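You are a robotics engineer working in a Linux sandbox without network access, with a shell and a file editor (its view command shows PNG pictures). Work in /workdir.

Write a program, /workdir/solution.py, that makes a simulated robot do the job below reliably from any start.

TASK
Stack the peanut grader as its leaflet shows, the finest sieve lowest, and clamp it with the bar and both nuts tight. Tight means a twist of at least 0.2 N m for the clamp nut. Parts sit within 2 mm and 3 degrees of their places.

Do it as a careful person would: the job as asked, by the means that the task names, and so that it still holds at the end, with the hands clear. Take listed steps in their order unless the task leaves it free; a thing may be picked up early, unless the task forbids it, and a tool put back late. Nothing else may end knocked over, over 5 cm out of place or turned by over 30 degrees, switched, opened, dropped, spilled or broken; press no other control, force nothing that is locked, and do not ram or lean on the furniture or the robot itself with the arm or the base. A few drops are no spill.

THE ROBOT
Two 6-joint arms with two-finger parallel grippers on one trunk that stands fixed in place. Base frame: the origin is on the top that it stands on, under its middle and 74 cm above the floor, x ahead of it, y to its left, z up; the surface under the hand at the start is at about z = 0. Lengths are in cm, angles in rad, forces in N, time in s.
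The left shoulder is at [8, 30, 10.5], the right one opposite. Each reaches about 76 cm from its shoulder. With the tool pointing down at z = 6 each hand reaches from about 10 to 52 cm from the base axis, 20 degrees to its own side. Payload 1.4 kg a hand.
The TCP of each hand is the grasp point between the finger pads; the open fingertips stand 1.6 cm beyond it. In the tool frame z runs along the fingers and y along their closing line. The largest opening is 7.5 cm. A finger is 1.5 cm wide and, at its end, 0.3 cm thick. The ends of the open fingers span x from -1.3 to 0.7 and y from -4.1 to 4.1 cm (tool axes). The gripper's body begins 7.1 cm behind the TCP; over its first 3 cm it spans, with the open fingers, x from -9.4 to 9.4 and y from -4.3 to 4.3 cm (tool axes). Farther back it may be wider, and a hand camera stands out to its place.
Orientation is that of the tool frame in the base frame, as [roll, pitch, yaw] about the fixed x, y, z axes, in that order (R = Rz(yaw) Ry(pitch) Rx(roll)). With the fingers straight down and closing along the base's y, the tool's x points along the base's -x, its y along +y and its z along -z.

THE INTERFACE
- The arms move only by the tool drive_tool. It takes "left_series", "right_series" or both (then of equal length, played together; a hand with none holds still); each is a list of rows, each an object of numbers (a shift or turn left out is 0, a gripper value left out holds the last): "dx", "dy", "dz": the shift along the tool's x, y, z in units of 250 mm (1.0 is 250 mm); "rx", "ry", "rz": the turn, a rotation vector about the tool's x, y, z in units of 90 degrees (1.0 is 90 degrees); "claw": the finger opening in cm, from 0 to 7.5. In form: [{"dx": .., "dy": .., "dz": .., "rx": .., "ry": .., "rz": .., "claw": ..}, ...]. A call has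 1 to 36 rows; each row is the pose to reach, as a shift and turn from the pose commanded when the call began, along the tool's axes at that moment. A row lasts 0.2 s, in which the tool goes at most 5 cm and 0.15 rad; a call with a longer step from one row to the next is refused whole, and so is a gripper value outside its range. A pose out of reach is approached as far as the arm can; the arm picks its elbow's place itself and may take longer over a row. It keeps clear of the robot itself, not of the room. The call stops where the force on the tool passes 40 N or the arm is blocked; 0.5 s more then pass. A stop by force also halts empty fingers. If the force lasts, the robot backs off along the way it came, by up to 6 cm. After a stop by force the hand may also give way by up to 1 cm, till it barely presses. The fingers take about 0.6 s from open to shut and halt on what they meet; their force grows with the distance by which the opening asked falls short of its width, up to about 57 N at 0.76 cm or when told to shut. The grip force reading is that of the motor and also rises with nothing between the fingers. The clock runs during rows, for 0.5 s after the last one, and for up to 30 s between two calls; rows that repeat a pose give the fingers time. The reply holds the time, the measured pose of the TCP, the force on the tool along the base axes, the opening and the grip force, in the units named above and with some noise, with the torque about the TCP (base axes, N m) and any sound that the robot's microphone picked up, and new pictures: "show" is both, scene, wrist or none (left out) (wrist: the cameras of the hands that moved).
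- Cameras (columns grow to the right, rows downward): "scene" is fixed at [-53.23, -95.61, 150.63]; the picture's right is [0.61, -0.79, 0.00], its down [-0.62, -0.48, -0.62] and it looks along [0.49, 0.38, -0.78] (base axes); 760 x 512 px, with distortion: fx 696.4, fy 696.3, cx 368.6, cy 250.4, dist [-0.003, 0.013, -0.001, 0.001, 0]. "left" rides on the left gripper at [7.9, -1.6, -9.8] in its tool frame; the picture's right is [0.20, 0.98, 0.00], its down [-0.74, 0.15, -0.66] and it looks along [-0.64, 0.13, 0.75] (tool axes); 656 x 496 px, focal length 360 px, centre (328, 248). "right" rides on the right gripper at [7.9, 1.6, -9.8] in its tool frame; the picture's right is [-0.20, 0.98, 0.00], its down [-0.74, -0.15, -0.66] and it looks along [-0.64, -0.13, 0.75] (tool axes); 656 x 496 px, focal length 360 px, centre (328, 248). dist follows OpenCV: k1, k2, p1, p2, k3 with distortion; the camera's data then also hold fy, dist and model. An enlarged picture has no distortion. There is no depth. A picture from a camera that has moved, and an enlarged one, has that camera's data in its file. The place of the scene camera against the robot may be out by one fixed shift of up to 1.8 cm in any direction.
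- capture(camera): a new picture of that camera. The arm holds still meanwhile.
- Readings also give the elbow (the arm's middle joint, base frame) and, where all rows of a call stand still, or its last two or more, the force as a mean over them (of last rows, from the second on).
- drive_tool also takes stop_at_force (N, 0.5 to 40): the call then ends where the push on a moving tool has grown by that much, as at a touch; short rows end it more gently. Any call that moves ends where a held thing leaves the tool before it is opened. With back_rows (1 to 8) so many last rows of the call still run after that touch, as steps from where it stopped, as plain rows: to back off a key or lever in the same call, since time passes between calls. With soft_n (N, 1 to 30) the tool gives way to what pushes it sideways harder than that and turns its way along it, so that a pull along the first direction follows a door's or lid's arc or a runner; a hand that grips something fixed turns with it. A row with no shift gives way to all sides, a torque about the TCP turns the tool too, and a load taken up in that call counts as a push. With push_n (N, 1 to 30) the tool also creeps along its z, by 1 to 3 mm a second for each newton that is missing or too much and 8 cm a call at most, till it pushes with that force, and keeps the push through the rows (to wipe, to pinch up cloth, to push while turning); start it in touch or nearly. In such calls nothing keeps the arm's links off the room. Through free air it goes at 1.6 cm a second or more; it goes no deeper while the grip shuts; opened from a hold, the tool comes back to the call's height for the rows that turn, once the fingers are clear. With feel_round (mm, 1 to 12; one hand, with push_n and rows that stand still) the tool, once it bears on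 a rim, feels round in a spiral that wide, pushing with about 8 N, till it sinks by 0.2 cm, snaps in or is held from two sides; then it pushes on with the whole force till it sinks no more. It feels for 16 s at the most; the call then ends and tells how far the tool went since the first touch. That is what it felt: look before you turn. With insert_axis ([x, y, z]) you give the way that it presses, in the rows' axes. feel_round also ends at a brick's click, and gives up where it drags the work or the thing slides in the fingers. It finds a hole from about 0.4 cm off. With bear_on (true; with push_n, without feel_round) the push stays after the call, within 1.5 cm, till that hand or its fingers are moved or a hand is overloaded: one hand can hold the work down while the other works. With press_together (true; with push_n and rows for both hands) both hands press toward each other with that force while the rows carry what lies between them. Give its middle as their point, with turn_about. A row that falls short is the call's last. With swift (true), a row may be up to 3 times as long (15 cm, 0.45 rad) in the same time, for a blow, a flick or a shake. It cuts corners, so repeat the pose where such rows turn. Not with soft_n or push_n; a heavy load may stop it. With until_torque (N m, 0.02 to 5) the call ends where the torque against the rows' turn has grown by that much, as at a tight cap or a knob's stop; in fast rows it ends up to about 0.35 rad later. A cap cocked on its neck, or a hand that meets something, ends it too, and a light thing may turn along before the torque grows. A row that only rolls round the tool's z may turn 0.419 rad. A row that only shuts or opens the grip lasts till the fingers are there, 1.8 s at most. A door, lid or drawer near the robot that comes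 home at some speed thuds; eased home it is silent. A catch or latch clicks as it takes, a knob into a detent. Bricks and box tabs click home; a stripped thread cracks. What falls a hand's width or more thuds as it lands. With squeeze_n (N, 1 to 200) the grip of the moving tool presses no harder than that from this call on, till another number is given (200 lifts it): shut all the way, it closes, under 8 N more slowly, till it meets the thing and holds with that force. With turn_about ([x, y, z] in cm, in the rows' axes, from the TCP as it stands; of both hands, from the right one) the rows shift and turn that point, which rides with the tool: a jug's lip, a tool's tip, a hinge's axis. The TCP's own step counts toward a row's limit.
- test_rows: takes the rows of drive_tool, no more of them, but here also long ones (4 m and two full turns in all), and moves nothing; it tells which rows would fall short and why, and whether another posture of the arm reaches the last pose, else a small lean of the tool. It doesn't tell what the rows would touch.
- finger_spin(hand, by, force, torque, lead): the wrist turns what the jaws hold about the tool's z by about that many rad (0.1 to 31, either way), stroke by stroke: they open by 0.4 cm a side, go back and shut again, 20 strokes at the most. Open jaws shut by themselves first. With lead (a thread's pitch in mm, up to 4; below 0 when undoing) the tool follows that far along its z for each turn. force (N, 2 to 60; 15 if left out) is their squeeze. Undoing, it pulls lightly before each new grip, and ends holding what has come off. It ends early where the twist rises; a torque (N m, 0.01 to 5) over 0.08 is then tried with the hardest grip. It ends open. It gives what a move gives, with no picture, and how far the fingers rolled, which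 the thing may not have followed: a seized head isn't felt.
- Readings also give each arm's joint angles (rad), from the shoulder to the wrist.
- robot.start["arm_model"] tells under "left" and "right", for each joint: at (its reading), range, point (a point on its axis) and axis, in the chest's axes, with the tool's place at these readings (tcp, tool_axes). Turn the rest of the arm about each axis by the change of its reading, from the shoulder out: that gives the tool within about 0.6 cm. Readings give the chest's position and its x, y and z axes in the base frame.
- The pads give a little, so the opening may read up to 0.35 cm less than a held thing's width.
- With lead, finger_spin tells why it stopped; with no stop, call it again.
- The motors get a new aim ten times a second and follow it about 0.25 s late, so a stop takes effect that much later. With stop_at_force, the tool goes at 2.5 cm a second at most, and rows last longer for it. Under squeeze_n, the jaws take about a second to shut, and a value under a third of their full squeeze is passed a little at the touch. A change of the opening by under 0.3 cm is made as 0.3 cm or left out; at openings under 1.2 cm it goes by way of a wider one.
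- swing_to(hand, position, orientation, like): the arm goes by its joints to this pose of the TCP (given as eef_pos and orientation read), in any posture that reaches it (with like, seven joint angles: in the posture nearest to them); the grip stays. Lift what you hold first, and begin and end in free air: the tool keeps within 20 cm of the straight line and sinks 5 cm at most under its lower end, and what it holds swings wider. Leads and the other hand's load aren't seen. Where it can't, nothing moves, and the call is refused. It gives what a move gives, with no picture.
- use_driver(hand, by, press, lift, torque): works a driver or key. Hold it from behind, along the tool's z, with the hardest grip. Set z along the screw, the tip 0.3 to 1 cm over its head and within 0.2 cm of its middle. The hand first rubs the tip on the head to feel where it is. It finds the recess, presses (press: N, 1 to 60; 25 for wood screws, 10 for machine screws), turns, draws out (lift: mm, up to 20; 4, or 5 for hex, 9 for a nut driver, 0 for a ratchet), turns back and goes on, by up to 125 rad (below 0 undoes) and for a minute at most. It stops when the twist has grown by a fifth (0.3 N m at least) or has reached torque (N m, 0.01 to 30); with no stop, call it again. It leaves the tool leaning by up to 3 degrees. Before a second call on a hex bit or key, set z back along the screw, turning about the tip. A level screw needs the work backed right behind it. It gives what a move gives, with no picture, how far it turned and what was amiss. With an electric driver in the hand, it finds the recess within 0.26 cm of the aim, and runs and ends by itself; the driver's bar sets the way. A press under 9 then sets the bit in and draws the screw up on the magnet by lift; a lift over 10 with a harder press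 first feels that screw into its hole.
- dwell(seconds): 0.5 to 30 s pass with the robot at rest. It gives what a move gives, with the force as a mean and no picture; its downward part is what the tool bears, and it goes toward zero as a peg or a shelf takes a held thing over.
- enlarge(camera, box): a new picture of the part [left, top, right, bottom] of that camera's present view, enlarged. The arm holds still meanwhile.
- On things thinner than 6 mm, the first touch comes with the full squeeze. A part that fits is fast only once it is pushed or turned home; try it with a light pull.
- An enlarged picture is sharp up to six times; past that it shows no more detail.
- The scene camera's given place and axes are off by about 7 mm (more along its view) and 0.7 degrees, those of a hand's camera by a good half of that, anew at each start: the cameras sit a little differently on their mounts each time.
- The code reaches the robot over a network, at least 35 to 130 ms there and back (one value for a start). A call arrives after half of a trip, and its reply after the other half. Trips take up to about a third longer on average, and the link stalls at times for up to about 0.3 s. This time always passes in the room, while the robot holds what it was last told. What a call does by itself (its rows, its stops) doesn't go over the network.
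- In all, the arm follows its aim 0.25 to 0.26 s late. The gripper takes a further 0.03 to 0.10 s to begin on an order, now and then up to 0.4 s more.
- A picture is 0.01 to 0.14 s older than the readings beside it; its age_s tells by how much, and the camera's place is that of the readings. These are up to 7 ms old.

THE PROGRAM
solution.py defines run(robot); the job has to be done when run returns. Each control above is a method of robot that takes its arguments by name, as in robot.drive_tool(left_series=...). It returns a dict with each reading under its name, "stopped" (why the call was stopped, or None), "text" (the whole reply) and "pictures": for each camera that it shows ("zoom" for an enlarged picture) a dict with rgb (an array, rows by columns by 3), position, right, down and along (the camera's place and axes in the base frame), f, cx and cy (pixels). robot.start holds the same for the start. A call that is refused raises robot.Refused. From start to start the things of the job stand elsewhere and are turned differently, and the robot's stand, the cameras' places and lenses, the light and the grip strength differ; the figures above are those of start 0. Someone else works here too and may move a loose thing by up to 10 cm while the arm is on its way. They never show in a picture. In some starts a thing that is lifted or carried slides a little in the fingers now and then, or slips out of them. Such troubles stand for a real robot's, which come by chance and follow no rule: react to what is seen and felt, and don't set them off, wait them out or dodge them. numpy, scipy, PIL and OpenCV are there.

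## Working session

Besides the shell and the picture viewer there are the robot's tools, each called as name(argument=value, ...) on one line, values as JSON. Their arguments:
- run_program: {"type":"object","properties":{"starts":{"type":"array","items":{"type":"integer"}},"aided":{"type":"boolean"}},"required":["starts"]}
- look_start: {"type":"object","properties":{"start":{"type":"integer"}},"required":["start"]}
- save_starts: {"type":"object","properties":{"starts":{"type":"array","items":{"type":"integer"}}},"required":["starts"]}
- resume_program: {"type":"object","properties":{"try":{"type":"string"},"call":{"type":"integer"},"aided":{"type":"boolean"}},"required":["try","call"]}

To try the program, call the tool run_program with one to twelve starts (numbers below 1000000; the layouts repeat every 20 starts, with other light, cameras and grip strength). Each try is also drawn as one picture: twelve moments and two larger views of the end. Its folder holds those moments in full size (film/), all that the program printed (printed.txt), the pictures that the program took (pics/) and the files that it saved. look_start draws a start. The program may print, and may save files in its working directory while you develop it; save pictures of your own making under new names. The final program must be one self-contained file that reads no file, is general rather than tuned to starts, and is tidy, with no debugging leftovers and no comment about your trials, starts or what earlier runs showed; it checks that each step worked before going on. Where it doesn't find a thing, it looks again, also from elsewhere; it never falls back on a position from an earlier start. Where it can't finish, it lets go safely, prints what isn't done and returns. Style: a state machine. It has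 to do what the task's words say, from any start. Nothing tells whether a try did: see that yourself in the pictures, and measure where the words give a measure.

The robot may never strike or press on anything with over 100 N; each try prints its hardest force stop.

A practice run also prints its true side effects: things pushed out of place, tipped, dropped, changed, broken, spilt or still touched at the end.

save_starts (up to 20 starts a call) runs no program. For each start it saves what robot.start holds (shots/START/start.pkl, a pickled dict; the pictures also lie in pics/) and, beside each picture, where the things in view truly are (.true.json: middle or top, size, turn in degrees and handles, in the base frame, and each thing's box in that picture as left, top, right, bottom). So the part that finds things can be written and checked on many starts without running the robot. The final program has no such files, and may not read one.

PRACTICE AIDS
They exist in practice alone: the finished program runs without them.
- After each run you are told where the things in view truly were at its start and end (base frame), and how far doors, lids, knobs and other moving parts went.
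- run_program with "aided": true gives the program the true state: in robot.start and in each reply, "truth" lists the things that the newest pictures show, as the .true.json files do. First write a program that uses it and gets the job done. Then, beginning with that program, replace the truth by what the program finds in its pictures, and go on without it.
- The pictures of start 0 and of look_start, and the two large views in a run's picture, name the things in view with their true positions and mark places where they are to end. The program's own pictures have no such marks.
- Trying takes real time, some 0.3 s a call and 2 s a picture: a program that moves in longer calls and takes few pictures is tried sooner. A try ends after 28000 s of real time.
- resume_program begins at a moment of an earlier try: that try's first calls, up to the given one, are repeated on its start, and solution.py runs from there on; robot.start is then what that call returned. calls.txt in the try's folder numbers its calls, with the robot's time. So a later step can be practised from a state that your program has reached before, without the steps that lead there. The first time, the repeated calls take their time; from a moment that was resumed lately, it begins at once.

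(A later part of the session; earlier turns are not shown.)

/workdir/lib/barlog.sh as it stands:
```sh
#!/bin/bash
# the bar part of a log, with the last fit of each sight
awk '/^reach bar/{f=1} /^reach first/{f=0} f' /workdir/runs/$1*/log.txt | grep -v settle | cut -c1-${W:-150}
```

```bash
cd /workdir; cat src/30_world.py; cat lib/dev.py
```

```text
# ---------------------------------------------------------------------------------------------------
# What stands where, and how the hands get about in it

ROOMY = 4.0
CLUTTER = BOARD_TOP + RING_HEIGHT
CEILING = 58.0
MAST = [Tube(0, 6.0, 0, 9), Tube(0, 4.0, 0, 80)]
ARM_FOOT = [Box(4.5, 10.0, 0, 1.2)]
ARM_COLUMN = [Tube(0, 6.8, 0, 16)]
LEAFLET = [Box(23.0, 1.0, 0, 33.0)]
LEAFLET_SLOPE = 33 * DEG
WORK_MIDDLE, WORK_HALF = np.array([33.0, -7.0]), np.array([27.0, 56.0])
UNKNOWN = [Box(14.0, 70.0, 0, BOARD_TOP + POST_TOP)]


@dataclass
class Load:
    """A thing in the hand, with its pose in the tool's frame."""
    name: str
    frame: np.ndarray
    measured: bool = False


@dataclass
class World:
    arms: dict = field(default_factory=dict)
    things: dict = field(default_factory=dict)
    built: list = field(default_factory=list)
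    empty_places: list = field(default_factory=list)

    def supposing(self, name, frame):
        """The world as it would be with a thing in another pose or, without one, gone."""
        things = {other: at for other, at in (self.things | {name: frame}).items() if at is not None}
        return replace(self, things=things)

    def leaflet(self):
        """The frame of the leaflet, were it to stand right behind the board."""
        board = self.things["board"]
        along = wrap(bearing(board[:3, 0]) + np.pi / 2, np.pi) - np.pi / 2
        return flat(*board[:2, 3], 0, along) @ pose(turn(0, -LEAFLET_SLOPE), [0, BOARD_HALF[1] + 1, 0])

    def is_open(self, name, frames):
        """Whether a part can lie in these poses: not in another thing's place, and not where a close look showed none."""
        shape, centres = SHAPES[name], centre_of(name, frames)
        along, behind, _ = np.moveaxis(apply(inverse(self.leaflet()), centres), -1, 0)
        free = (centres[..., 2] > -1) & ((behind < -2.8) | (np.abs(along) > LEAFLET[0].half_x))
        known = [(other, centre_of(other, at)) for other, at in self.things.items() if other != name]
        for other, centre in known + self.empty_places:
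            if SHAPES[other].height == shape.height and other in PARTS:
                free &= norm(centres - centre) > min(2.2, 0.45 * shape.radius + 0.9)
        for other, _ in known:
            solids, at = SHAPES[other].solids, self.things[other]
            on_top = (centres[..., 2] > at[2, 3] + shape.height / 2 + 0.5) | (other == "board")
            aside = distance(solids, at, centres * [1, 1, 0] + (at[2, 3] + 0.3) * UP) > 0.5 * shape.radius * shape.round
            free &= (on_top | aside) & (distance(solids, at, centres) > -0.3)
        return free

    def sinking(self, name):
        """How far a thing seems to be sunk into the board or the table, which is an error of sight."""
        balls = SHAPES[name].balls
        points = apply(self.things[name], balls[:, :3])
        ground = BOARD_TOP * (edge_gap(self.things["board"], points) > 0.5)
        return max(0.0, (ground + balls[:, 3] - points[:, 2]).max())

    def bearers(self, frame):
        """The stand and what is stacked on it, if the pose lies on them."""
        stand = self.things["stand"]
        if frame[2, 3] < stand[2, 3] + 1 or norm(frame[:2, 3] - stand[:2, 3]) > 10:
            return set()
        return {name for name, at in self.things.items()
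                if name != "board" and at[2, 3] < frame[2, 3] and norm(at[:2, 3] - stand[:2, 3]) < 2}

    def obstacles(self, arm):
        """Name, solids, frame, radius and height of all that this arm must keep off."""
        for name, frame in self.things.items():
            shape = SHAPES[name]
            yield name, shape.solids, frame, shape.radius, shape.height + shape.radius * slant(frame)
        yield "mast", MAST, np.eye(4), 6, 80
        for other in self.arms.values():
            base = arm_base(other.hand) * [1, 1, 0]
            yield "foot", ARM_FOOT, flat(*base), 11, 1.2
            way = (other.tool[:3, 3] - base) * [1, 1, 0]
            if other is arm:
                yield "column", ARM_COLUMN, flat(*base), 7, 16
            else:
                half = norm(way) / 2 + 8
                yield "arm", [Box(half, 7.0, 0, 55)], flat(*(base + way / 2), bearing(way)), half + 4, 55
        if "board" in self.things:
            yield "leaflet", LEAFLET, self.leaflet(), 32, 30
        else:
            yield "unknown", UNKNOWN, flat(40, 0, 0), 75, 22

    def clearance(self, arm, tools, opening, load=None, touch=None, floor=0.0):
        """How far the arm and its load stay from everything and from its joints' limits, up to ROOMY.

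        With touch (the things that the fingers are meant to meet), the fingers may also come near the table.
        """
        tools = np.asarray(tools)
        joints = joints_for(arm.hand, tools.reshape(-1, 4, 4))
        result = np.minimum(ROOMY, joint_room(joints - arm.offsets))
        live = np.flatnonzero(result > -8)
        fingers, body = finger_balls(opening), body_balls(arm.hand, opening)
        balls = [fingers, body]
        if load is not None:
            carried = SHAPES[load.name].balls
            balls.append(np.column_stack([apply(load.frame, carried[:, :3]), carried[:, 3]]))
        balls = np.vstack(balls)
        links, link_sizes = link_balls(skeleton(arm.hand, joints[live])[1])
        points = np.concatenate([apply(tools.reshape(-1, 4, 4)[live], balls[:, :3]), links], 1)
        sizes = np.r_[balls[:, 3], link_sizes]
        is_finger, is_link = np.arange(len(sizes)) < len(fingers), np.arange(len(sizes)) >= len(balls)
        to_floor = np.where(is_finger & (touch is not None), 8.0, 1.0)
        x, y, bottom = points[..., 0], points[..., 1], points[..., 2] - sizes
        middle = self.things["board"][1, 3] if "board" in self.things else np.nan
        walls = np.min([np.fmax(middle + 60, 42) - y, y - np.fmin(middle - 70, -42), CEILING - points[..., 2]], axis=0)
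        gaps = np.minimum((bottom - floor * ~is_link) * to_floor, walls - sizes)
        for name, solids, frame, radius, height in self.obstacles(arm):
            if load is not None and name == load.name:
                continue
            reach = radius + ROOMY + sizes
            if name in ("column", "foot"):
                reach[is_link] = 0
            elif touch is not None and name in touch:
                reach[is_finger] = 0
            near = np.nonzero((bottom < frame[2, 3] + height + ROOMY) & (np.abs(x - frame[0, 3]) < reach)
                              & (np.abs(y - frame[1, 3]) < reach))
            gap = distance(solids, frame, points[near]) - sizes[near[1]]
            gaps[near] = np.minimum(gaps[near], gap * to_floor[near[1]] if name == "board" else gap)
        camera = points[:, len(fingers) + len(body) - 1, None]
        own = (norm(camera - links[:, :8]) - link_sizes[:8]).min(1, initial=99) - 2.5
        result[live] = np.minimum(result[live], np.minimum(gaps.min(1), own))
        return result.reshape(tools.shape[:-2])

    def route(self, arm, goal, want):
        """A way for the tool to the goal, short and, with a load, low, with the room wanted or as near to it as can be."""
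        ends = np.array([to_params(arm.tool), to_params(goal)])
        scale = np.array([1, 1, 1, 13, 15, 15])

        def trace(vias, count):
            corners = np.concatenate([np.tile(ends[0], (len(vias), 1, 1)), vias, np.tile(ends[1], (len(vias), 1, 1))], 1)
            marks = np.cumsum(np.pad(norm(np.diff(corners, axis=1) * scale) + 1e-6, ((0, 0), (1, 0))), 1)
            along = marks[:, -1:] * np.linspace(0, 1, count + 1)
            shares = np.clip((along[..., None] - marks[:, None, :-1]) / np.diff(marks)[:, None], 0, 1)
            return ends[0] + shares @ np.diff(corners, axis=1), along

        def judge(vias, count, want):
            params, along = trace(vias, count)
            room = self.clearance(arm, from_params(params), arm.opening, arm.load, floor=CLUTTER + 0.8 - want)
            need = np.minimum(want, np.minimum(room[:, :1] + 0.3 * along, room[:, -1:] + 0.3 * (along[:, -1:] - along)))
            lack = np.maximum(need - room, 0)
            cost = along[:, -1] * (1 + 30 * (lack ** 2).mean(1)) + 30 * lack.max(1)
            return cost + (0 if arm.load is None else 2 * params[..., 2].mean(1)), lack.max(1), along[:, -1]

        thirds = ends[0] + np.array([[1 / 3], [2 / 3]]) * (ends[1] - ends[0])
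        back = np.array([np.r_[-tool[:3, 2], 0, 0, 0] for tool in (arm.tool, goal)])
        vias = np.array([thirds] + [ends + [0, 0, rise, 0, 0.02 * rise, 0] for rise in (3, 6, 10, 15)]
                        + [ends + 3 * back, ends + 8 * back])
        jitter = np.array([6, 6, 5, 0.3, 0.15, 0.03])
        length = norm((ends[1] - ends[0]) * scale)
        for attempt in range(30):
            count, wanted = int(length / 2.5) + 8, max(1.1, want - 0.12 * max(0, attempt - 3))
            cost, _, lengths = judge(vias, count, wanted)
            order = np.argsort(cost)[:10]
            best, length = vias[order[:1]], lengths[order[0]]
            if attempt not in (1, 2) and judge(best, 3 * count, wanted)[1][0] < 0.25 + 0.015 * attempt:
                return from_params(trace(best, int(length / 2.2) + 1)[0][0, 1:])
            noise = RANDOM.normal(size=(130, 2, 6)) * jitter * RANDOM.choice([0.25, 0.6, 1.3, 2.2], (130, 1, 1))
            vias = np.concatenate([vias[order], vias[RANDOM.choice(order, 130)] + noise])
        raise Trouble(f"the {arm.hand} hand finds no free way")


import sys,time,pickle,copy,traceback; sys.path.insert(0,'/workdir'); sys.path.insert(0,'/workdir/lib')
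import main as m; from main import *
from feas import from_truth
np.set_printoptions(precision=2,suppress=True,linewidth=200)
STD=('t:','stops so far','left_','right_','chest','head pan','right joints allow','left joints allow')
LOG=None
def log(*a):
    global LOG
    if LOG is None: LOG=open('log.txt','w')
    print(*a,file=LOG,flush=True)
class Tap:
    def __init__(s,robot): s.r=robot; s.n=0; s.start=robot.start; s.Refused=robot.Refused; s.truth=robot.start.get('truth'); s.t=0
    def __getattr__(s,k):
        f=getattr(s.r,k)
        def g(**a):
            r=f(**a); s.n+=1; x=[l for l in r['text'].split('\n') if not l.startswith(STD) and l.strip() and 'picture' not in l]; s.truth=r.pop('truth',None) or s.truth; s.t=r.get('t',s.t)
            if k not in('capture','enlarge') and (x or r['stopped']): log(f'      [{s.n} {k}]',r['stopped'],' | '.join(x)[:300])
            return r
        return g
SHOTS=[]
def extra(shot):
    a=getattr(shot,'arm',None)
    return a and dict(command=None if a.hand not in a.commands else joints_for(a.hand,a.commands[a.hand]),reply={k:v for k,v in a.reply.items() if k.startswith(a.hand)},mount=a.mount,given=a.given_mount,offsets=a.offsets,load=a.load and (a.load.name,a.load.frame))
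def install(tap):
    init=Shot.__init__
    def shot_init(s,p,c,g):
        init(s,p,c,g); s.id=len(SHOTS); s.call=tap.n; s.truth=tap.truth; SHOTS.append(None)
    Shot.__init__=shot_init
    loc=m.locate
    def locate_(shot,scene,names,cov,frame=None,shapes=SHAPES,rough=False):
        f=loc(shot,scene,names,cov,frame,shapes,rough); f.shot=shot.id
        if SHOTS[shot.id] is None:
            SHOTS[shot.id]=1; pickle.dump(dict(jpg=cv2.imencode('.png',shot.rgb)[1],f=shot.focal,c=shot.centre+.5,gains=shot.gains,free=np.packbits(shot.free),hand=getattr(getattr(shot,'arm',None),'hand','scene'),truth=shot.truth,call=shot.call,joints=getattr(shot,'joints',None),extra=extra(shot)),open(f's{shot.id}.pkl','wb'))
        pickle.dump((shot.id,shot.camera,dict(scene),list(names),cov,frame,None if shapes is SHAPES else shapes,copy.copy(f)),open('fits.pkl','ab')); locate_.n+=1
        log(f'        fit {locate_.n-1} s{shot.id} {names[0]}{"+" if len(names)>1 else ""} ev {f.evidence:.2f} cl {f.closeness:.2f} m {f.matched:.2f} seen {f.seen:.2f} step {f.step[:3]} {f.step[3:]/DEG}')
        return f
    locate_.n=0; m.locate=locate_
def errors(job,tap,names=None):
    if not tap.truth: return ''
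    L=from_truth(tap.start['truth'])|from_truth(tap.truth) if not job.world.built else from_truth(tap.truth); out=[]
    L|={k:v for k,v in from_truth(tap.start['truth']).items() if k in NUTS and not job.world.built}
    for n,T in job.world.things.items():
        if names and n not in names: continue
        c=[L[k] for k in (NUTS if n in NUTS else [n]) if k in L]
        if c:
            e=min((T[:3,3]-x[:3,3] for x in c),key=norm); out.append(f'{n} {e}')
    return ' '.join(out)
def true_rel(tap,name):
    """true pose of a part in the true stand's axes"""
    if not tap.truth: return ''
    L=from_truth(tap.truth)
    c=[k for k in (NUTS if name in NUTS else [name]) if k in L]
    if 'stand' in L: tap.stand=L['stand']
    if not c or not hasattr(tap,'stand'): return ''
    k=max(c,key=lambda k:L[k][2,3]); return f'TRUE {apply(inverse(tap.stand),L[k][:3,3])} tilt {slant(L[k])/DEG:.0f}'
def snapshot(job):
    w=job.world
    return dict(things=dict(w.things),built=list(w.built),state=job.eyes.calibration.state.copy(),cov=job.eyes.calibration.covariance.copy(),scene=job.eyes.scene_camera,sg=job.eyes.scene_gains,
      arms={h:dict(extra_lags=a.extra_lags.copy(),command=a.commands.get(h),load=a.load,gains=a.gains,given_mount=a.given_mount) for h,a in w.arms.items()},tight=list(job.tight),stops=dict(job.stops),name=job.name,pictures=job.robot.start['pictures'])
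MOVES=[]; T0=time.time()
def instrument(tap,stop=None):
    def wrapm(cls,n,post):
        f=getattr(cls,n)
        def g(s,*a,**k):
            r=f(s,*a,**k); post(s,r,*a); return r
        g.__name__=n; setattr(cls,n,g)
    wrapm(Job,'sight',lambda s,r:log(f'    sight [{tap.n}] {r[:3]} {r[3:]/DEG} load {s.plan.arm.load.frame[:3,3]} F {s.plan.arm.reply[s.plan.arm.hand+"_wrist_force"]} {true_rel(tap,s.name)}'))
    wrapm(Eyes,'placed',lambda s,r,n,*a:log(f'    placed [{tap.n}] {n}',None if r is None else f'{r[:3,3]} tilt {slant(r)/DEG:.1f}',true_rel(tap,n)))
    wrapm(Arm,'shut',lambda s,r,*a:log(f'    shut [{tap.n}] {s.opening}'))
    pt=m.plan_transfer
    def pt_(*a,f=pt):
        p=f(*a); log(f'    plan {p.name} {p.arm.hand} lean {p.lean/DEG:.0f} side {p.side} pick {p.heading/DEG:.0f} place {to_params(p.goal@p.hold)[3:5]/DEG} final {p.final} goal {p.goal[:3,3]} slant {slant(p.goal)/DEG:.0f}'); return p
    m.plan_transfer=pt_; pr=m.plan_righting; m.plan_righting=lambda *a:pt_(*a,f=pr)
    bs=m.best_stroke
    def bs_(*a):
        r=bs(*a); log(f'    stroke {r.arm.hand} lean {r.lean/DEG:.0f} {r.first/DEG:.0f}..{r.last/DEG:.0f} merit {r.merit:.1f}'); return r
    m.best_stroke=bs_
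    ro=World.route
    def ro_(s,arm,goal,want):
        try: return ro(s,arm,goal,want)
        except Trouble:
            pickle.dump((s.things,s.built,{h:(a.tool,a.offsets,a.mount,a.opening,a.load) for h,a in s.arms.items()},arm.hand,goal,want),open(f'route{tap.n}.pkl','wb')); raise
    World.route=ro_
    fo=Arm.follow
    def fo_(s,t,free=True):
        fo(s,t,free)
        if not free and len(t)<=3 and s.opening<2.9 and s.load is None: log(f'    piece [{tap.n}] twist {s.twist} F {s.reply[s.hand+"_wrist_force"]} grip {s.reply[s.hand+"_grasp_force"]} lag {offset(s.tool,t[-1])[:3]} {offset(s.tool,t[-1])[5]/DEG:.1f}')
    Arm.follow=fo_
    wrapm(Arm,'feel_round',lambda s,r,*a:log(f'    felt [{tap.n}] t={tap.t:.0f}'))
    rl=Arm.relax
    def rl_(s):
        log(f'    relax [{tap.n}] twist {s.twist} F {s.reply[s.hand+"_wrist_force"]} grip {s.reply[s.hand+"_grasp_force"]}'); rl(s)
    Arm.relax=rl_
    wrapm(Job,'take_nut',lambda s,r:log(f'    idle {s.spin.idles} drift {s.spin.drift}'))
    sd=Arm.send; se=Arm.settle
    def sd_(s,c,*a,**k):
        q0=s.joints; sd(s,c,*a,**k); MOVES.append((tap.n,s.hand,q0,joints_for(s.hand,np.asarray(c)),s.joints,getattr(s,'aim',None)))
    def se_(s,goal,*a):
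        s.aim=joints_for(s.hand,goal)-s.offsets; n=tap.n; e0=offset(s.tool,goal); se(s,goal,*a); s.aim=None; e=offset(s.tool,goal)
        log(f'        settle {tap.n-n} calls {e0[:3]} -> {e[:3]} {e[3:]/DEG}')
    Arm.send=sd_; Arm.settle=se_
def drive(robot,stop=lambda job,name:False,resume=None):
    tap=Tap(robot)
    if resume: tap.start=dict(robot.start,pictures=pickle.load(open(resume,'rb')).get('pictures') or pickle.load(open('/workdir/shots/19/start.pkl','rb'))['pictures'])
    install(tap); instrument(tap); job=Job(tap); st=job.lift_hands; seq=[]
    if resume:
        S=pickle.load(open(resume,'rb')); w=job.world; w.things=S['things']; w.built=S['built']; job.tight=S['tight']; c=job.eyes.calibration; c.state=S['state']; c.covariance=S['cov']
        job.eyes.scene_camera=S['scene']; job.calibrated=True; job.eyes.scene_gains=S['sg']
        for h,a in w.arms.items(): a.__dict__.update(S['arms'][h])
        for n in ['stand']+w.built:
            T=w.things[n]; w.things[n]=flat(*T[:2,3],BOARD_TOP+PLATE_TOP+NESTING*STACK.index(n) if n in STACK else T[2,3],bearing(T[:3,0]))
        c.publish(); st=job.choose
    try:
      while st is not None:
        nm=st.__name__
        if nm=='choose': pickle.dump(snapshot(job),open(f'snap{tap.n}.pkl','wb'))
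        if stop(job,nm): break
        log(f'{nm} {job.name} [{tap.n}] t={tap.t:.0f} cpu={time.process_time():.0f} real={time.time()-T0:.0f}'); seq.append((nm,job.name))
        try: st=st()
        except (Trouble,tap.Refused) as e:
            log('  TROUBLE',e); print(f'[{tap.n}] {nm}: {e}'); job.trouble,st=e,job.recover
        if nm in('take_stock','survey'): log('  ',errors(job,tap,None if nm=='take_stock' else ['stand','board']),'MISSING',[n for n in PARTS if n not in job.world.things])
    except Exception: traceback.print_exc(file=sys.stdout); log(traceback.format_exc())
    pickle.dump(MOVES,open('moves.pkl','wb'))
    if tap.truth:
        tap.capture(camera='scene'); L=from_truth(tap.truth)
        if 'stand' in L: print('END',' '.join(f"{n[:3]} {apply(inverse(L['stand']),L[n][:3,3])+[0,0,.05]}" for n in PARTS if n in L))
    print('built',len(job.world.built),'tight',len(job.tight),'setbacks',job.setbacks,'calls',tap.n,'t',tap.t,f'cpu {time.process_time():.0f}')
    return job
def quick_nuts():
    tn=Job.turn_nut
    def turn_nut(s):
        if s.spin.count<2: return tn(s)
        arm=s.spin.stroke.arm; s.see_nut(arm); s.tight.append(s.name); arm.line(shifted(arm.tool,2.5*UP)); return s.choose
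    Job.turn_nut=turn_nut
def pack(sh): return dict(png=cv2.imencode('.png',sh.rgb)[1],f=sh.focal,c=sh.centre+.5,gains=sh.gains,free=np.packbits(sh.free),camera=sh.camera,hand=getattr(sh.arm,'hand','scene'))
def stock_dump():
    """stop after take_stock and save all that it works on"""
    sp=Eyes.spot; keep={}
    def spot(s,name,shots,*a):
        if not keep:
            s.robot.capture(camera='scene'); keep['x']=1
            pickle.dump(dict(shots=[pack(x) for x in shots],small=pack(s.overview(1)),things=dict(s.world.things),truth=s.robot.truth,arms={h:(a.tool,a.offsets,a.mount) for h,a in s.world.arms.items()}),open('stock.pkl','wb'))
        return sp(s,name,shots,*a)
    Eyes.spot=spot
def which(robot):
    """the snapshot that belongs to the moment this run was resumed from"""
    import glob,re
    t=robot.start.get('t',0)
    if t<1: return None
    here={h:np.array(robot.start[h+'_eef_pos']) for h in SIDE}; best=(9,None)
    for f in glob.glob('/workdir/runs/0[3-9]*/log.txt')+glob.glob('/workdir/runs/1*/log.txt'):
        for n,tt in re.findall(r'^choose .*\[(\d+)\] t=(\d+)',open(f).read(),re.M):
            if abs(int(tt)-t)<1.1:
                p=f.replace('log.txt',f'snap{n}.pkl'); S=pickle.load(open(p,'rb'))
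                d=sum(norm(S['arms'][h]['command'][:3,3]-here[h]) for h in SIDE if S['arms'][h]['command'] is not None)
                best=min(best,(d,p))
    print('resume',best); return best[1]
```

```bash
cd /workdir; export OMP_NUM_THREADS=1 OPENBLAS_NUM_THREADS=1; python lib/vf.py 039_start66 762 779; cat src/50_vision.py | sed -n 1,260p
```

```text
# ---------------------------------------------------------------------------------------------------
# Vision: shapes are laid over pictures, scored by their edges and colours, and fitted

DIRECTIONS = 8
GRADIENT_STEP = np.float32(1e-4)
COLOURS = ("red", "yellow", "green", "blue", "slate", "steel", "black", "wood")


def ramp(value, zero, one):
    return np.clip((value - zero) / (one - zero), 0, 1)


def white_balance(rgb):
    """Gains that make the pale parts of a picture grey."""
    pixels = rgb.reshape(-1, 3).astype(np.float32) + 1
    pale = pixels[(pixels.min(1) > 0.76 * pixels.max(1)) & (pixels.max(1) > 90) & (pixels.max(1) < 250)]
    if len(pale) < 2000:
        return np.ones(3, np.float32)
    return np.median(pale.mean(1, keepdims=True) / pale, axis=0)


def colour_maps(rgb):
    """How well each pixel matches each of COLOURS, from 0 to 1."""
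    hue, saturation, value = cv2.split(cv2.cvtColor(cv2.GaussianBlur(rgb.astype(np.float32) / 255, (0, 0), 1.0),
                                                    cv2.COLOR_RGB2HSV))

    def near(middle, width):
        return ramp(np.abs(wrap(hue - middle, 360)), width + 8, width)

    lit = ramp(value, 0.06, 0.12)
    yellow = near(50, 11) * ramp(saturation + 0.02 * (hue - 42), 0.72, 0.86) * lit
    surround = cv2.resize(cv2.blur(cv2.dilate(value[::4, ::4], np.ones((15, 15))), (9, 9)), value.shape[::-1])
    dark = ramp(value / np.maximum(surround, 0.35), 0.42, 0.28)
    return [near(0, 11) * ramp(saturation, 0.45, 0.6) * lit, yellow,
            near(112, 32) * ramp(saturation, 0.33, 0.47) * lit, near(222, 18) * ramp(saturation, 0.25, 0.55) * lit,
            near(205, 40) * ramp(saturation, 0.03, 0.12) * ramp(saturation, 0.62, 0.5) * ramp(value, 0.8, 0.65) * lit,
            ramp(saturation, 0.36, 0.22) * (1 - dark), dark * ramp(saturation * value, 0.14, 0.07),
            near(35, 12) * ramp(saturation, 0.22, 0.34) * (1 - yellow) * lit]


def camera_pose(picture):
    left, _, right = np.linalg.svd(np.column_stack([picture["right"], picture["down"], picture["along"]]))
    return pose(left @ right, picture["position"])


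class Shot:
    """A picture with its camera's pose; parts that the robot covers can be blanked."""

    def __init__(self, picture, camera, gains):
        self.rgb, self.focal, self.camera, self.gains = picture["rgb"], picture["f"], camera, gains
        self.centre = np.array([picture["cx"], picture["cy"]]) - 0.5
        smooth = cv2.GaussianBlur(np.log(self.rgb.astype(np.float32) + 20), (0, 0), 0.9)
        self.gradient = [(cv2.Scharr(smooth, -1, dx, 1 - dx) / 32 / GRADIENT_STEP).astype(np.int16) for dx in (1, 0)]
        self.free = np.pad(np.ones(np.subtract(self.rgb.shape[:2], 6), np.uint8), 3)
        self.pyramid = []
        self.arm = self.joints = None

    def pixels(self, points):
        local = apply(inverse(self.camera), points)
        return self.centre + self.focal * local[..., :2] / np.maximum(local[..., 2:], 0.5)

    def depth(self, points):
        return (points - self.camera[:3, 3]) @ self.camera[:3, 2]

    def shows(self, points):
        column, row = np.clip(np.round(self.pixels(points)), 0, np.subtract(self.free.shape[::-1], 1)).astype(int).T
        return (self.free[row, column] > 0) & (self.depth(points) > 2)

    def silhouette(self, points, border):
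        """Which pixels the convex hull of some points covers, with a border."""
        hull, mask = cv2.convexHull(self.pixels(points).astype(np.int32)), np.zeros_like(self.free)
        cv2.fillConvexPoly(mask, hull, 1)
        return cv2.polylines(mask, [hull], True, 1, 2 * border) > 0

    def blank_balls(self, balls):
        for ball, pixel, depth in zip(balls, self.pixels(balls[:, :3]), self.depth(balls[:, :3])):
            if depth > 2 * ball[3]:
                cv2.circle(self.free, pixel.astype(int).tolist(), int(self.focal * ball[3] / depth), 0, -1)

    def maps(self, level):
        """Evidence for each edge direction and colour, at the picture's size halved level times."""
        if not self.pyramid:
            gradient = [part * GRADIENT_STEP for part in self.gradient]
            edges = [edge_strength(*gradient, np.cos(angle), np.sin(angle))[0]
                     for angle in np.linspace(0, np.pi, DIRECTIONS, endpoint=False, dtype=np.float32)]
            edges = [(edge / (edge + 0.04) * self.free).astype(np.float32) for edge in edges]
            colours, free = colour_maps(self.rgb * self.gains), self.free.astype(np.float32)
            for _ in range(6):
                edges = [cv2.dilate(edge, np.ones((3, 3))) for edge in edges]
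                soft = np.array([cv2.GaussianBlur(edge, (0, 0), 1.0) for edge in edges])
                layers = np.concatenate([soft - 0.5 * soft.mean(0) - 0.15, np.array(colours) - 0.5]) * free
                self.pyramid.append(np.pad((100 * layers).astype(np.int8), ((0, 0), (1, 1), (1, 1))))
                edges = [edge[::2, ::2] for edge in edges]
                colours, free = [cv2.pyrDown(colour.astype(np.float32)) for colour in colours], cv2.pyrDown(free)
        return self.pyramid[min(level, 5)], 2 ** min(level, 5)

    def nearest_edges(self, pixels, normals, reach):
        """For each pixel, how far along its normal an edge lies, and how clear that edge is."""
        shifts = np.arange(-reach - 1, reach + 1.01, 0.5)
        where = (pixels[:, None] + normals[:, None] * shifts[:, None]).astype(np.float32)
        gradient = [cv2.remap(part, where, None, cv2.INTER_LINEAR) * GRADIENT_STEP for part in self.gradient]
        strength, across = edge_strength(*gradient, normals[:, None, :1], normals[:, None, 1:])
        peaks = np.zeros_like(strength)
        peaks[:, 2:-2] = strength[:, 2:-2] * (across[:, 2:-2] >= across[:, 3:-1]) * (across[:, 2:-2] > across[:, 1:-3])
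        clear = peaks / (peaks + 0.03) * (peaks > 0.008)
        rows, best = np.arange(len(pixels)), np.maximum((clear * np.exp(-(shifts / reach) ** 2)).argmax(1), 2)
        before, peak, after = (across[rows, best + step] for step in (-2, 0, 2))
        fine = np.clip(0.5 * (after - before) / np.maximum(2 * peak - before - after, 1e-6), -0.5, 0.5)
        return shifts[best] + fine, clear[rows, best]


def edge_strength(dx, dy, cos, sin):
    across, along = (np.sqrt(np.einsum("...i,...i", part, part)) for part in (dx * cos + dy * sin, dx * sin - dy * cos))
    return np.maximum(across - 1.3 * along, 0), across


class Overlay:
    """What a shot would show of some things in a scene, moved as one about a pivot.

    A cropped one leaves out what lies beyond the picture, so that nothing is gained by moving into view.
    """

    def __init__(self, shot, scene, names, pivot, shapes=SHAPES, cropped=False):
        self.shot, self.pivot = shot, pose(np.eye(3), pivot)
        eye = shot.camera[:3, 3]
        rows, layers, weights = [], [], []
        for name in names:
            shape, frame = shapes[name], scene[name]
            lines = shape.edges + [flanks(tube, apply(inverse(frame), eye), count) for tube, count in shape.outlines]
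            for label, part in [("edge", np.vstack(lines))] + list(shape.spots.items()):
                rows.append(np.hstack([apply(frame, part[:, :3]), part[:, 3:] @ frame[:3, :3].T]))
                layer = -1 if label.endswith("edge") else DIRECTIONS + COLOURS.index(label.split()[-1])
                weight = (2.5 if layer < 0 else 1.0) * (-0.5 if label.startswith("not") else 1.0)
                layers.append(np.full(len(part), layer))
                weights.append(np.full(len(part), weight))
        rows, layers, weights = np.vstack(rows), np.concatenate(layers), np.concatenate(weights)
        own = np.ones(len(rows), bool)
        for name in names:
            own &= ~hidden(shapes[name].solids, scene[name], rows[:, :3], eye)
        for layer, weight in set(zip(layers, weights)):
            group = (layers == layer) & (weights == weight)
            weights[group] /= max(1, (group & own).sum())
        self.edge_count = (own & (layers < 0) & (weights > 0)).sum()
        for name in set(scene) - set(names) - {"board"}:
            own &= ~hidden(shapes[name].solids, scene[name], rows[:, :3], eye)
        own &= shot.depth(rows[:, :3]) > 2
        if cropped:
            own &= (np.abs(shot.pixels(rows[:, :3]) - shot.centre) < np.divide(shot.free.shape[::-1], 2) + 15).all(1)
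        self.points, self.tangents = rows[own, :3] - pivot, rows[own, 3:]
        self.layers, self.weights = layers[own], weights[own]
        self.is_edge = self.layers < 0
        normals = self.project(np.zeros(6))[2]
        self.layers[self.is_edge] = np.round(bearing(normals) * DIRECTIONS / np.pi) % DIRECTIONS
        self.is_edge &= self.weights > 0

    def project(self, step):
        """The edge points' places, pixels and normals, and how their pixels move along these with the step."""
        frame, shot = nudged(self.pivot, step), self.shot
        points = apply(frame, self.points[self.is_edge])
        pixels = shot.pixels(points)
        normals = (shot.pixels(points + 0.01 * self.tangents[self.is_edge] @ frame[:3, :3].T) - pixels)[:, ::-1] * [1, -1]
        normals /= norm(normals)[:, None] + 1e-12
        rates = np.column_stack([normals * shot.focal, -((pixels - shot.centre) * normals).sum(1)])
        rates = rates @ shot.camera[:3, :3].T / np.maximum(shot.depth(points), 2)[:, None]
        return points, pixels, normals, np.hstack([rates, np.cross(points - frame[:3, 3], rates)])

    def evidence(self, steps, tolerance, colour=1.0):
        """How much the picture's edges, and its colours by that share, speak for each step, allowing for so many pixels."""
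        maps, scale = self.shot.maps(int(max(0, round(np.log2(tolerance / 2)))))
        lens = np.column_stack([np.eye(3)[:, :2] * self.shot.focal / scale, [*(self.shot.centre / scale + 1.5), 1]])
        matrices = (lens @ (inverse(self.shot.camera) @ nudged(self.pivot, steps))[:, :3]).astype(np.float32)
        homogeneous = np.vstack([self.points.T, np.ones(len(self.points))]).astype(np.float32)
        u, v, w = (matrices[:, row] @ homogeneous for row in range(3))
        w = np.maximum(w, 0.5)
        _, height, width = maps.shape
        cells = np.clip(v / w, 0, height - 1).astype(np.int32) * width + np.clip(u / w, 0, width - 1).astype(np.int32)
        weights = np.where(self.layers < DIRECTIONS, 0.01, 0.01 * colour) * self.weights
        return maps.ravel()[cells + (self.layers * height * width).astype(np.int32)] @ weights.astype(np.float32)

    def polish(self, step, prior, reaches=(4, 3, 2, 2)):
        """Fit the edges from a nearby step; prior is the inverse covariance of steps about zero."""
        information, matched = prior, np.zeros(0)
        for reach in reaches:
            points, pixels, normals, rates = self.project(step)
            shown = self.shot.shows(points)
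            if shown.sum() < 8:
                return Fit(step, np.linalg.inv(prior))
            noise = np.hypot(0.6, 0.025 * self.shot.focal / self.shot.depth(points[shown]))
            gaps, clear = self.shot.nearest_edges(pixels[shown], normals[shown], max(reach, round(np.median(noise))))
            rates, change = rates[shown], np.zeros(6)
            for _ in range(3):
                misfit = (gaps - rates @ change) / noise
                weights = clear / noise ** 2 / (1 + (2 * misfit / reach) ** 2) * min(1, 40 / len(gaps))
                information = prior + rates.T @ (rates * weights[:, None])
                change = np.linalg.solve(information, rates.T @ (weights * gaps) - prior @ step)
            step = offset(self.pivot, nudged(nudged(self.pivot, step), change))
            matched = np.minimum(1, 2 * clear) * (np.abs(misfit) < 1.5)
        evidence, sharpness = (self.evidence(step[None], 2 * np.median(noise), colour)[0] for colour in (1.0, 0.25))
        return Fit(step, np.linalg.inv(information), evidence, sharpness, matched.mean(), len(matched) / self.edge_count)

    def swarm(self, covariance, metric, colour):
        """The steps that the picture speaks for most, narrowed down from coarse to fine."""
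        prior, tolerance = np.linalg.inv(covariance), 2.0
        while np.linalg.det(np.eye(6) + covariance @ metric / tolerance ** 2) > 60 ** 2:
            tolerance *= 2
        steps = 1.2 * RANDOM.normal(size=(2500, 6)) @ np.linalg.cholesky(covariance).T
        while tolerance >= 2:
            jitter = np.linalg.cholesky(np.linalg.inv(2 * prior + 2 * metric / tolerance ** 2)).T
            for scale in (1.0, 0.6):
                scores = self.evidence(steps, tolerance, colour) - unlikeliness(steps, prior)
                best = steps[np.argsort(-scores)[:60 if tolerance > 2 else 20]]
                children = best[RANDOM.integers(len(best), size=700)] + scale * RANDOM.normal(size=(700, 6)) @ jitter
                steps = np.vstack([best, children])
            tolerance /= 2
        return list(best[::4])

    def neighbours(self, step, prior, metric):
        """Promising steps a few pixels from this one and from each other; edges that run side by side are easily mixed up."""
        jitter = np.linalg.cholesky(np.linalg.inv(prior / 4 + metric / 6)).T
        steps = step + RANDOM.normal(size=(1500, 6)) @ jitter * RANDOM.uniform(0.3, 1.5, (1500, 1))
        chosen = [step]
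        for other in steps[np.argsort(unlikeliness(steps, prior) - self.evidence(steps, 2, 0.0))[:300]]:
            apart = chosen - other
            if len(chosen) <= 8 and ((apart @ metric) * apart).sum(1).min() > 1.5 ** 2:
                chosen.append(other)
        return chosen[1:]


def unlikeliness(steps, prior):
    return 0.004 * ((steps @ prior) * steps).sum(-1)


@dataclass
class Fit:
    """A step of a shape, its covariance, the evidence for it, and the shares of edges matched and in view.

    Evidence and merit tell what a thing is; sharpness and closeness, which trust colours less, tell just where.
    """
    step: np.ndarray
    covariance: np.ndarray
    evidence: float = -1.0
    sharpness: float = -1.0
    matched: float = 0.0
    seen: float = 0.0
    frame: np.ndarray = None

    @property
    def merit(self):
        return self.evidence + 1.5 * self.matched * self.seen

    @property
    def closeness(self):
        return self.sharpness + 1.5 * self.matched * self.seen


def spread(shift, lift, tilt, yaw):
    return np.diag(np.square([shift, shift, lift, tilt * DEG, tilt * DEG, yaw * DEG]))


def locate(shot, scene, names, covariance, frame=None, shapes=SHAPES, rough=False):
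```

View /workdir/view/a.png

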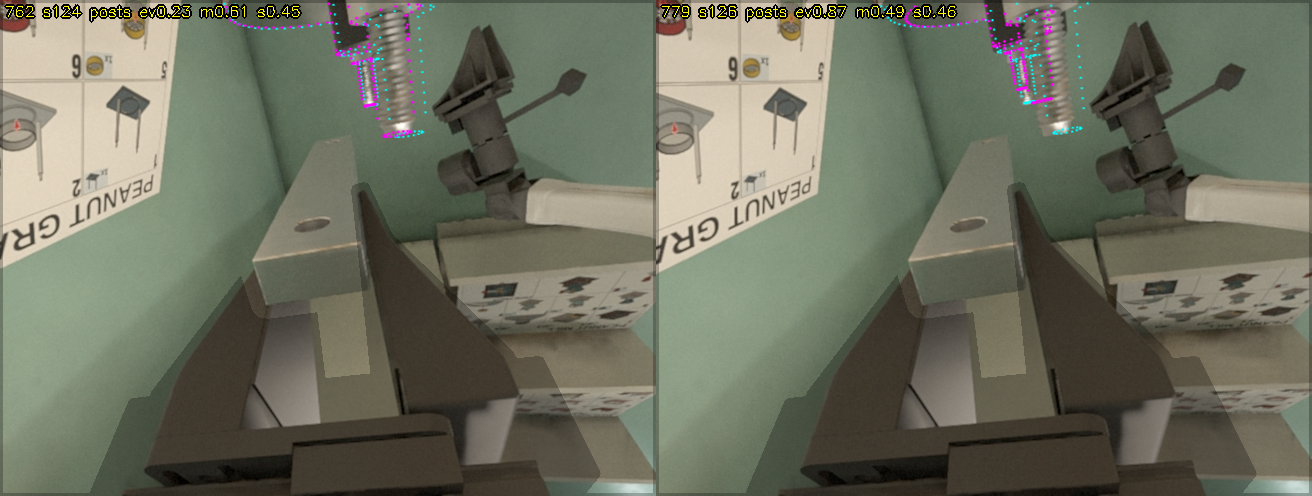

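```bash
cd /workdir; sed -n 260,349p src/50_vision.py; cat lib/ed.py; W=170 lib/barlog.sh 039_start58 | grep -v '^        fit' | head -60
```

```text
def locate(shot, scene, names, covariance, frame=None, shapes=SHAPES, rough=False):
    """Find things near their places in the scene; covariance is that of the frame that they move with."""
    frame = scene[names[0]] if frame is None else frame
    overlay = Overlay(shot, scene, names, frame[:3, 3], shapes, cropped=names == ["bar"] and not rough)
    prior = np.linalg.inv(covariance)
    points, _, _, rates = overlay.project(np.zeros(6))
    inside = norm(shot.pixels(points) - shot.centre) < 1.3 * norm(shot.centre)
    if inside.sum() < 8:
        return Fit(np.zeros(6), covariance, frame=frame)
    metric = rates[inside].T @ rates[inside] / inside.sum()

    def worth(fit):
        return (fit.merit if rough else fit.closeness) - unlikeliness(fit.step, prior)

    steps = overlay.swarm(covariance, metric, 1.0) + ([] if rough else overlay.swarm(covariance, metric, 0.0))
    fit = max((overlay.polish(step, prior) for step in steps), key=worth)
    if not rough:
        fit = max([fit] + [overlay.polish(step, prior, (3, 2, 2)) for step in overlay.neighbours(fit.step, prior, metric)], key=worth)
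    found = nudged(frame, fit.step)
    moved = scene | {name: found @ inverse(frame) @ scene[name] for name in names}
    last = Overlay(shot, moved, names, found[:3, 3], shapes)
    last.points = apply(pose(frame[:3, :3] @ found[:3, :3].T, np.zeros(3)), last.points)
    last.tangents, last.pivot = last.tangents @ found[:3, :3] @ frame[:3, :3].T, overlay.pivot
    fit = last.polish(fit.step, prior, (3, 2, 2))
    fit.frame = nudged(frame, fit.step)
    return fit


def attitudes(name, tumbled=False):
    """The orientations in which to look for a thing: upright, or if it is round also leaning, on its side and upside down."""
    if name == "board":
        return turn(2, np.arange(80, 101, 2.5) * DEG)
    if not SHAPES[name].round:
        return turn(2, np.arange(-90, 90, 7.5) * DEG)
    rings = ((0, 1), (18, 6), (45, 8), (90, 12), (160, 6), (180, 1)) if tumbled else ((0, 1),)
    return np.concatenate([turn(2, np.arange(count) * 2 * np.pi / count) @ turn(1, tilt * DEG) for tilt, count in rings])


def scan(shots, name, middle, half, z, count=4, tumbled=False, world=None):
    """The likeliest poses of a thing at height z within a rectangle, best first.

    With a world, z counts from the board or the table, and only places that are open to the thing count.
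    """
    shape = SHAPES[name]
    pace = min(1.0, 0.3 * shape.radius) * (2 if name == "board" else 1)
    cell = 14.0
    across = np.arange(pace / 2 - cell / 2, cell / 2, pace)
    steps = np.zeros((len(across) ** 2, 6))
    steps[:, :2] = np.column_stack(grid(across, across))
    hits = []
    counts = np.ceil(2 * np.asarray(half) / cell)
    for x, y in zip(*grid(*(centre + cell * (np.arange(n) - (n - 1) / 2) for centre, n in zip(middle, counts)))):
        place = np.array([x, y, z])
        views = [(shot, 1.0) for shot in shots]
        if world is not None:
            steps[:, 2] = BOARD_TOP * (edge_gap(world.things["board"], place + steps[:, :3]) > -0.4 * shape.radius)
            views = [(shot, clarity(shot, place + steps[:, :3])) for shot in shots]
            views = [(shot, weights) for shot, weights in views if weights.max() > 0.1]
        for rot in attitudes(name, tumbled) if views else ():
            sag = (shape.radius if shape.round else 0) * norm(rot[:2, 2]) + shape.height * max(0, -rot[2, 2])
            frame, scores = pose(rot, place + sag * UP), 0
            for shot, weights in views:
                tolerance = max(2.0, 0.8 * pace * shot.focal / max(norm(place - shot.camera[:3, 3]), 12))
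                scores += weights * Overlay(shot, {name: frame}, [name], place).evidence(steps, tolerance)
            frames = shifted(frame, steps[:, :3])
            scores *= (world is None or world.is_open(name, frames)) / (0.5 + sum(weights for _, weights in views))
            hits += [(scores[index], frames[index]) for index in np.argsort(-scores)[:3] if scores[index] > 0]
    poses = []
    for _, frame in sorted(hits, key=lambda hit: -hit[0])[:300]:
        if len(poses) < count and all(norm(offset(frame, kept) * [1, 1, 0, 7, 7, 7]) > 2.5 for kept in poses):
            poses.append(frame)
    return poses


def finger_shape(opening):
    """The outline of the two fingers, in the tool's frame."""
    corners = np.array([[0.68, -0.04, 1.31], [-0.58, -0.03, 1.22], [-4.66, 0.2, -3.31], [0.71, 0.26, 1.5],
                        [0.73, 0.76, -1.3], [0.69, 2.39, -5.11], [0.73, 0.34, -5.51]]) + [0, opening / 2, 0]
    lines = ((0, 1, 5), (1, 2, 20), (3, 4, 16), (4, 5, 20), (0, 6, 10))
    return Shape([], [segment(corners[a] * [1, side, 1], corners[b] * [1, side, 1], count)
                      for side in (1, -1) for a, b, count in lines], [], {})


def gripper_hulls(opening):
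    """Convex pieces that cover the gripper as its own camera sees it, in the tool's frame."""
    levels = ((1.6, -0.6, 0.3), (-1.3, -2.9, 0.78), (-5.4, -6.5, 2.65), (-6.5, -7.5, 2.75))
    hulls = [[(x, side * (opening / 2 + y), z) for z, far, thick in pair for x in (0.73, far) for y in (0, thick)]
             for side in (1, -1) for pair in zip(levels, levels[1:])]
    half = max(4.3, opening / 2 + 2.7)
    return [np.array(hull) for hull in hulls + [list(zip(*grid([0.75, -9.4], [-half, half], [-5.6, -7.5])))]]
def sub(path,*pairs):
    p='/workdir/src/'+path+'.py'; s=open(p).read()
    for a,b in zip(pairs[::2],pairs[1::2]):
        assert s.count(a)==1,(path,s.count(a),a[:70]); s=s.replace(a,b)
    open(p,'w').write(s)
def method(path,name,text):
    """replace a def (method or function) by text"""
    import re
    p='/workdir/src/'+path+'.py'; s=open(p).read()
    m=re.search(r'^( *)def '+name+r'\(',s,re.M); assert m,name
    ind=len(m.group(1)); lines=s[m.start():].split('\n'); n=1
    while n<len(lines) and (not lines[n].strip() or len(lines[n])-len(lines[n].lstrip())>ind): n+=1
    while not lines[n-1].strip(): n-=1
    open(p,'w').write(s[:m.start()]+text.strip('\n')+'\n'+'\n'.join(lines[n:]))
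reach bar [249] t=471 cpu=54 real=669
    plan bar right lean 45 side 1.0 pick -34 place [-39.94  45.  ] final False goal [ 36.   -20.29  19.15] slant 0
grasp bar [252] t=478 cpu=55 real=676
    shut [256] 2.31
carry bar [258] t=486 cpu=55 real=689
    sight [260] [ 0.04  0.1  -2.3 ] [-0.02  0.46 -0.25] load [ 3.1   0.02 -0.53] F [-4.3, -4.0, -6.4] TRUE [-0.1  -0.2  20.25] tilt 0
align bar [260] t=493 cpu=56 real=700
    sight [261] [ 0.13  0.   -2.41] [ 0.15  0.3  -0.61] load [ 3.1   0.02 -0.53] F [-4.1, -2.7, -6.1] TRUE [-0.1  -0.2  20.25] tilt 0
    sight [265] [-0.08 -0.   -0.3 ] [-0.02  0.16  0.49] load [ 3.1   0.02 -0.53] F [-1.0, 1.1, -4.3] TRUE [-0.1   0.   18.25] tilt 0
lower bar [265] t=499 cpu=56 real=710
    sight [267] [-0.09  0.01  0.03] [-0.32  0.92 -0.14] load [ 3.1   0.02 -0.53] F [4.4, 4.8, 3.8] TRUE [ 0.    0.   17.95] tilt 0
    relax [267] twist -0.06 F [4.4, 4.8, 3.8] grip 58.7
release bar [268] t=503 cpu=57 real=722
reach bar [271] t=506 cpu=57 real=728
    plan bar left lean 70 side -1.0 pick -41 place [-90.41  70.  ] final True goal [ 36.07 -20.26  19.2 ] slant 0
grasp bar [275] t=520 cpu=57 real=738
    shut [280] 0.0
  TROUBLE the fingers missed the bar
recover bar [280] t=526 cpu=58 real=750
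reach bar [282] t=530 cpu=58 real=755
    plan bar left lean 70 side -1.0 pick -32 place [-90.41  70.  ] final True goal [ 36.07 -20.26  19.2 ] slant 0
grasp bar [285] t=543 cpu=58 real=764
    shut [289] 0.0
  TROUBLE the fingers missed the bar
recover bar [289] t=549 cpu=58 real=775
find bar [291] t=552 cpu=58 real=782
reach bar [299] t=583 cpu=64 real=811
  TROUBLE the bar has fallen over
recover bar [300] t=593 cpu=64 real=818
reach bar [300] t=593 cpu=64 real=818
  TROUBLE the bar has fallen over
recover bar [300] t=593 cpu=64 real=818
find bar [300] t=593 cpu=64 real=818
reach bar [306] t=603 cpu=70 real=833
  TROUBLE no grip reaches the bar
recover bar [307] t=616 cpu=70 real=842
reach bar [307] t=616 cpu=70 real=842
  TROUBLE no grip reaches the bar
recover bar [307] t=616 cpu=71 real=842
find bar [307] t=616 cpu=71 real=842
reach bar [313] t=632 cpu=77 real=861
  TROUBLE no grip reaches the bar
recover bar [314] t=644 cpu=77 real=870
```

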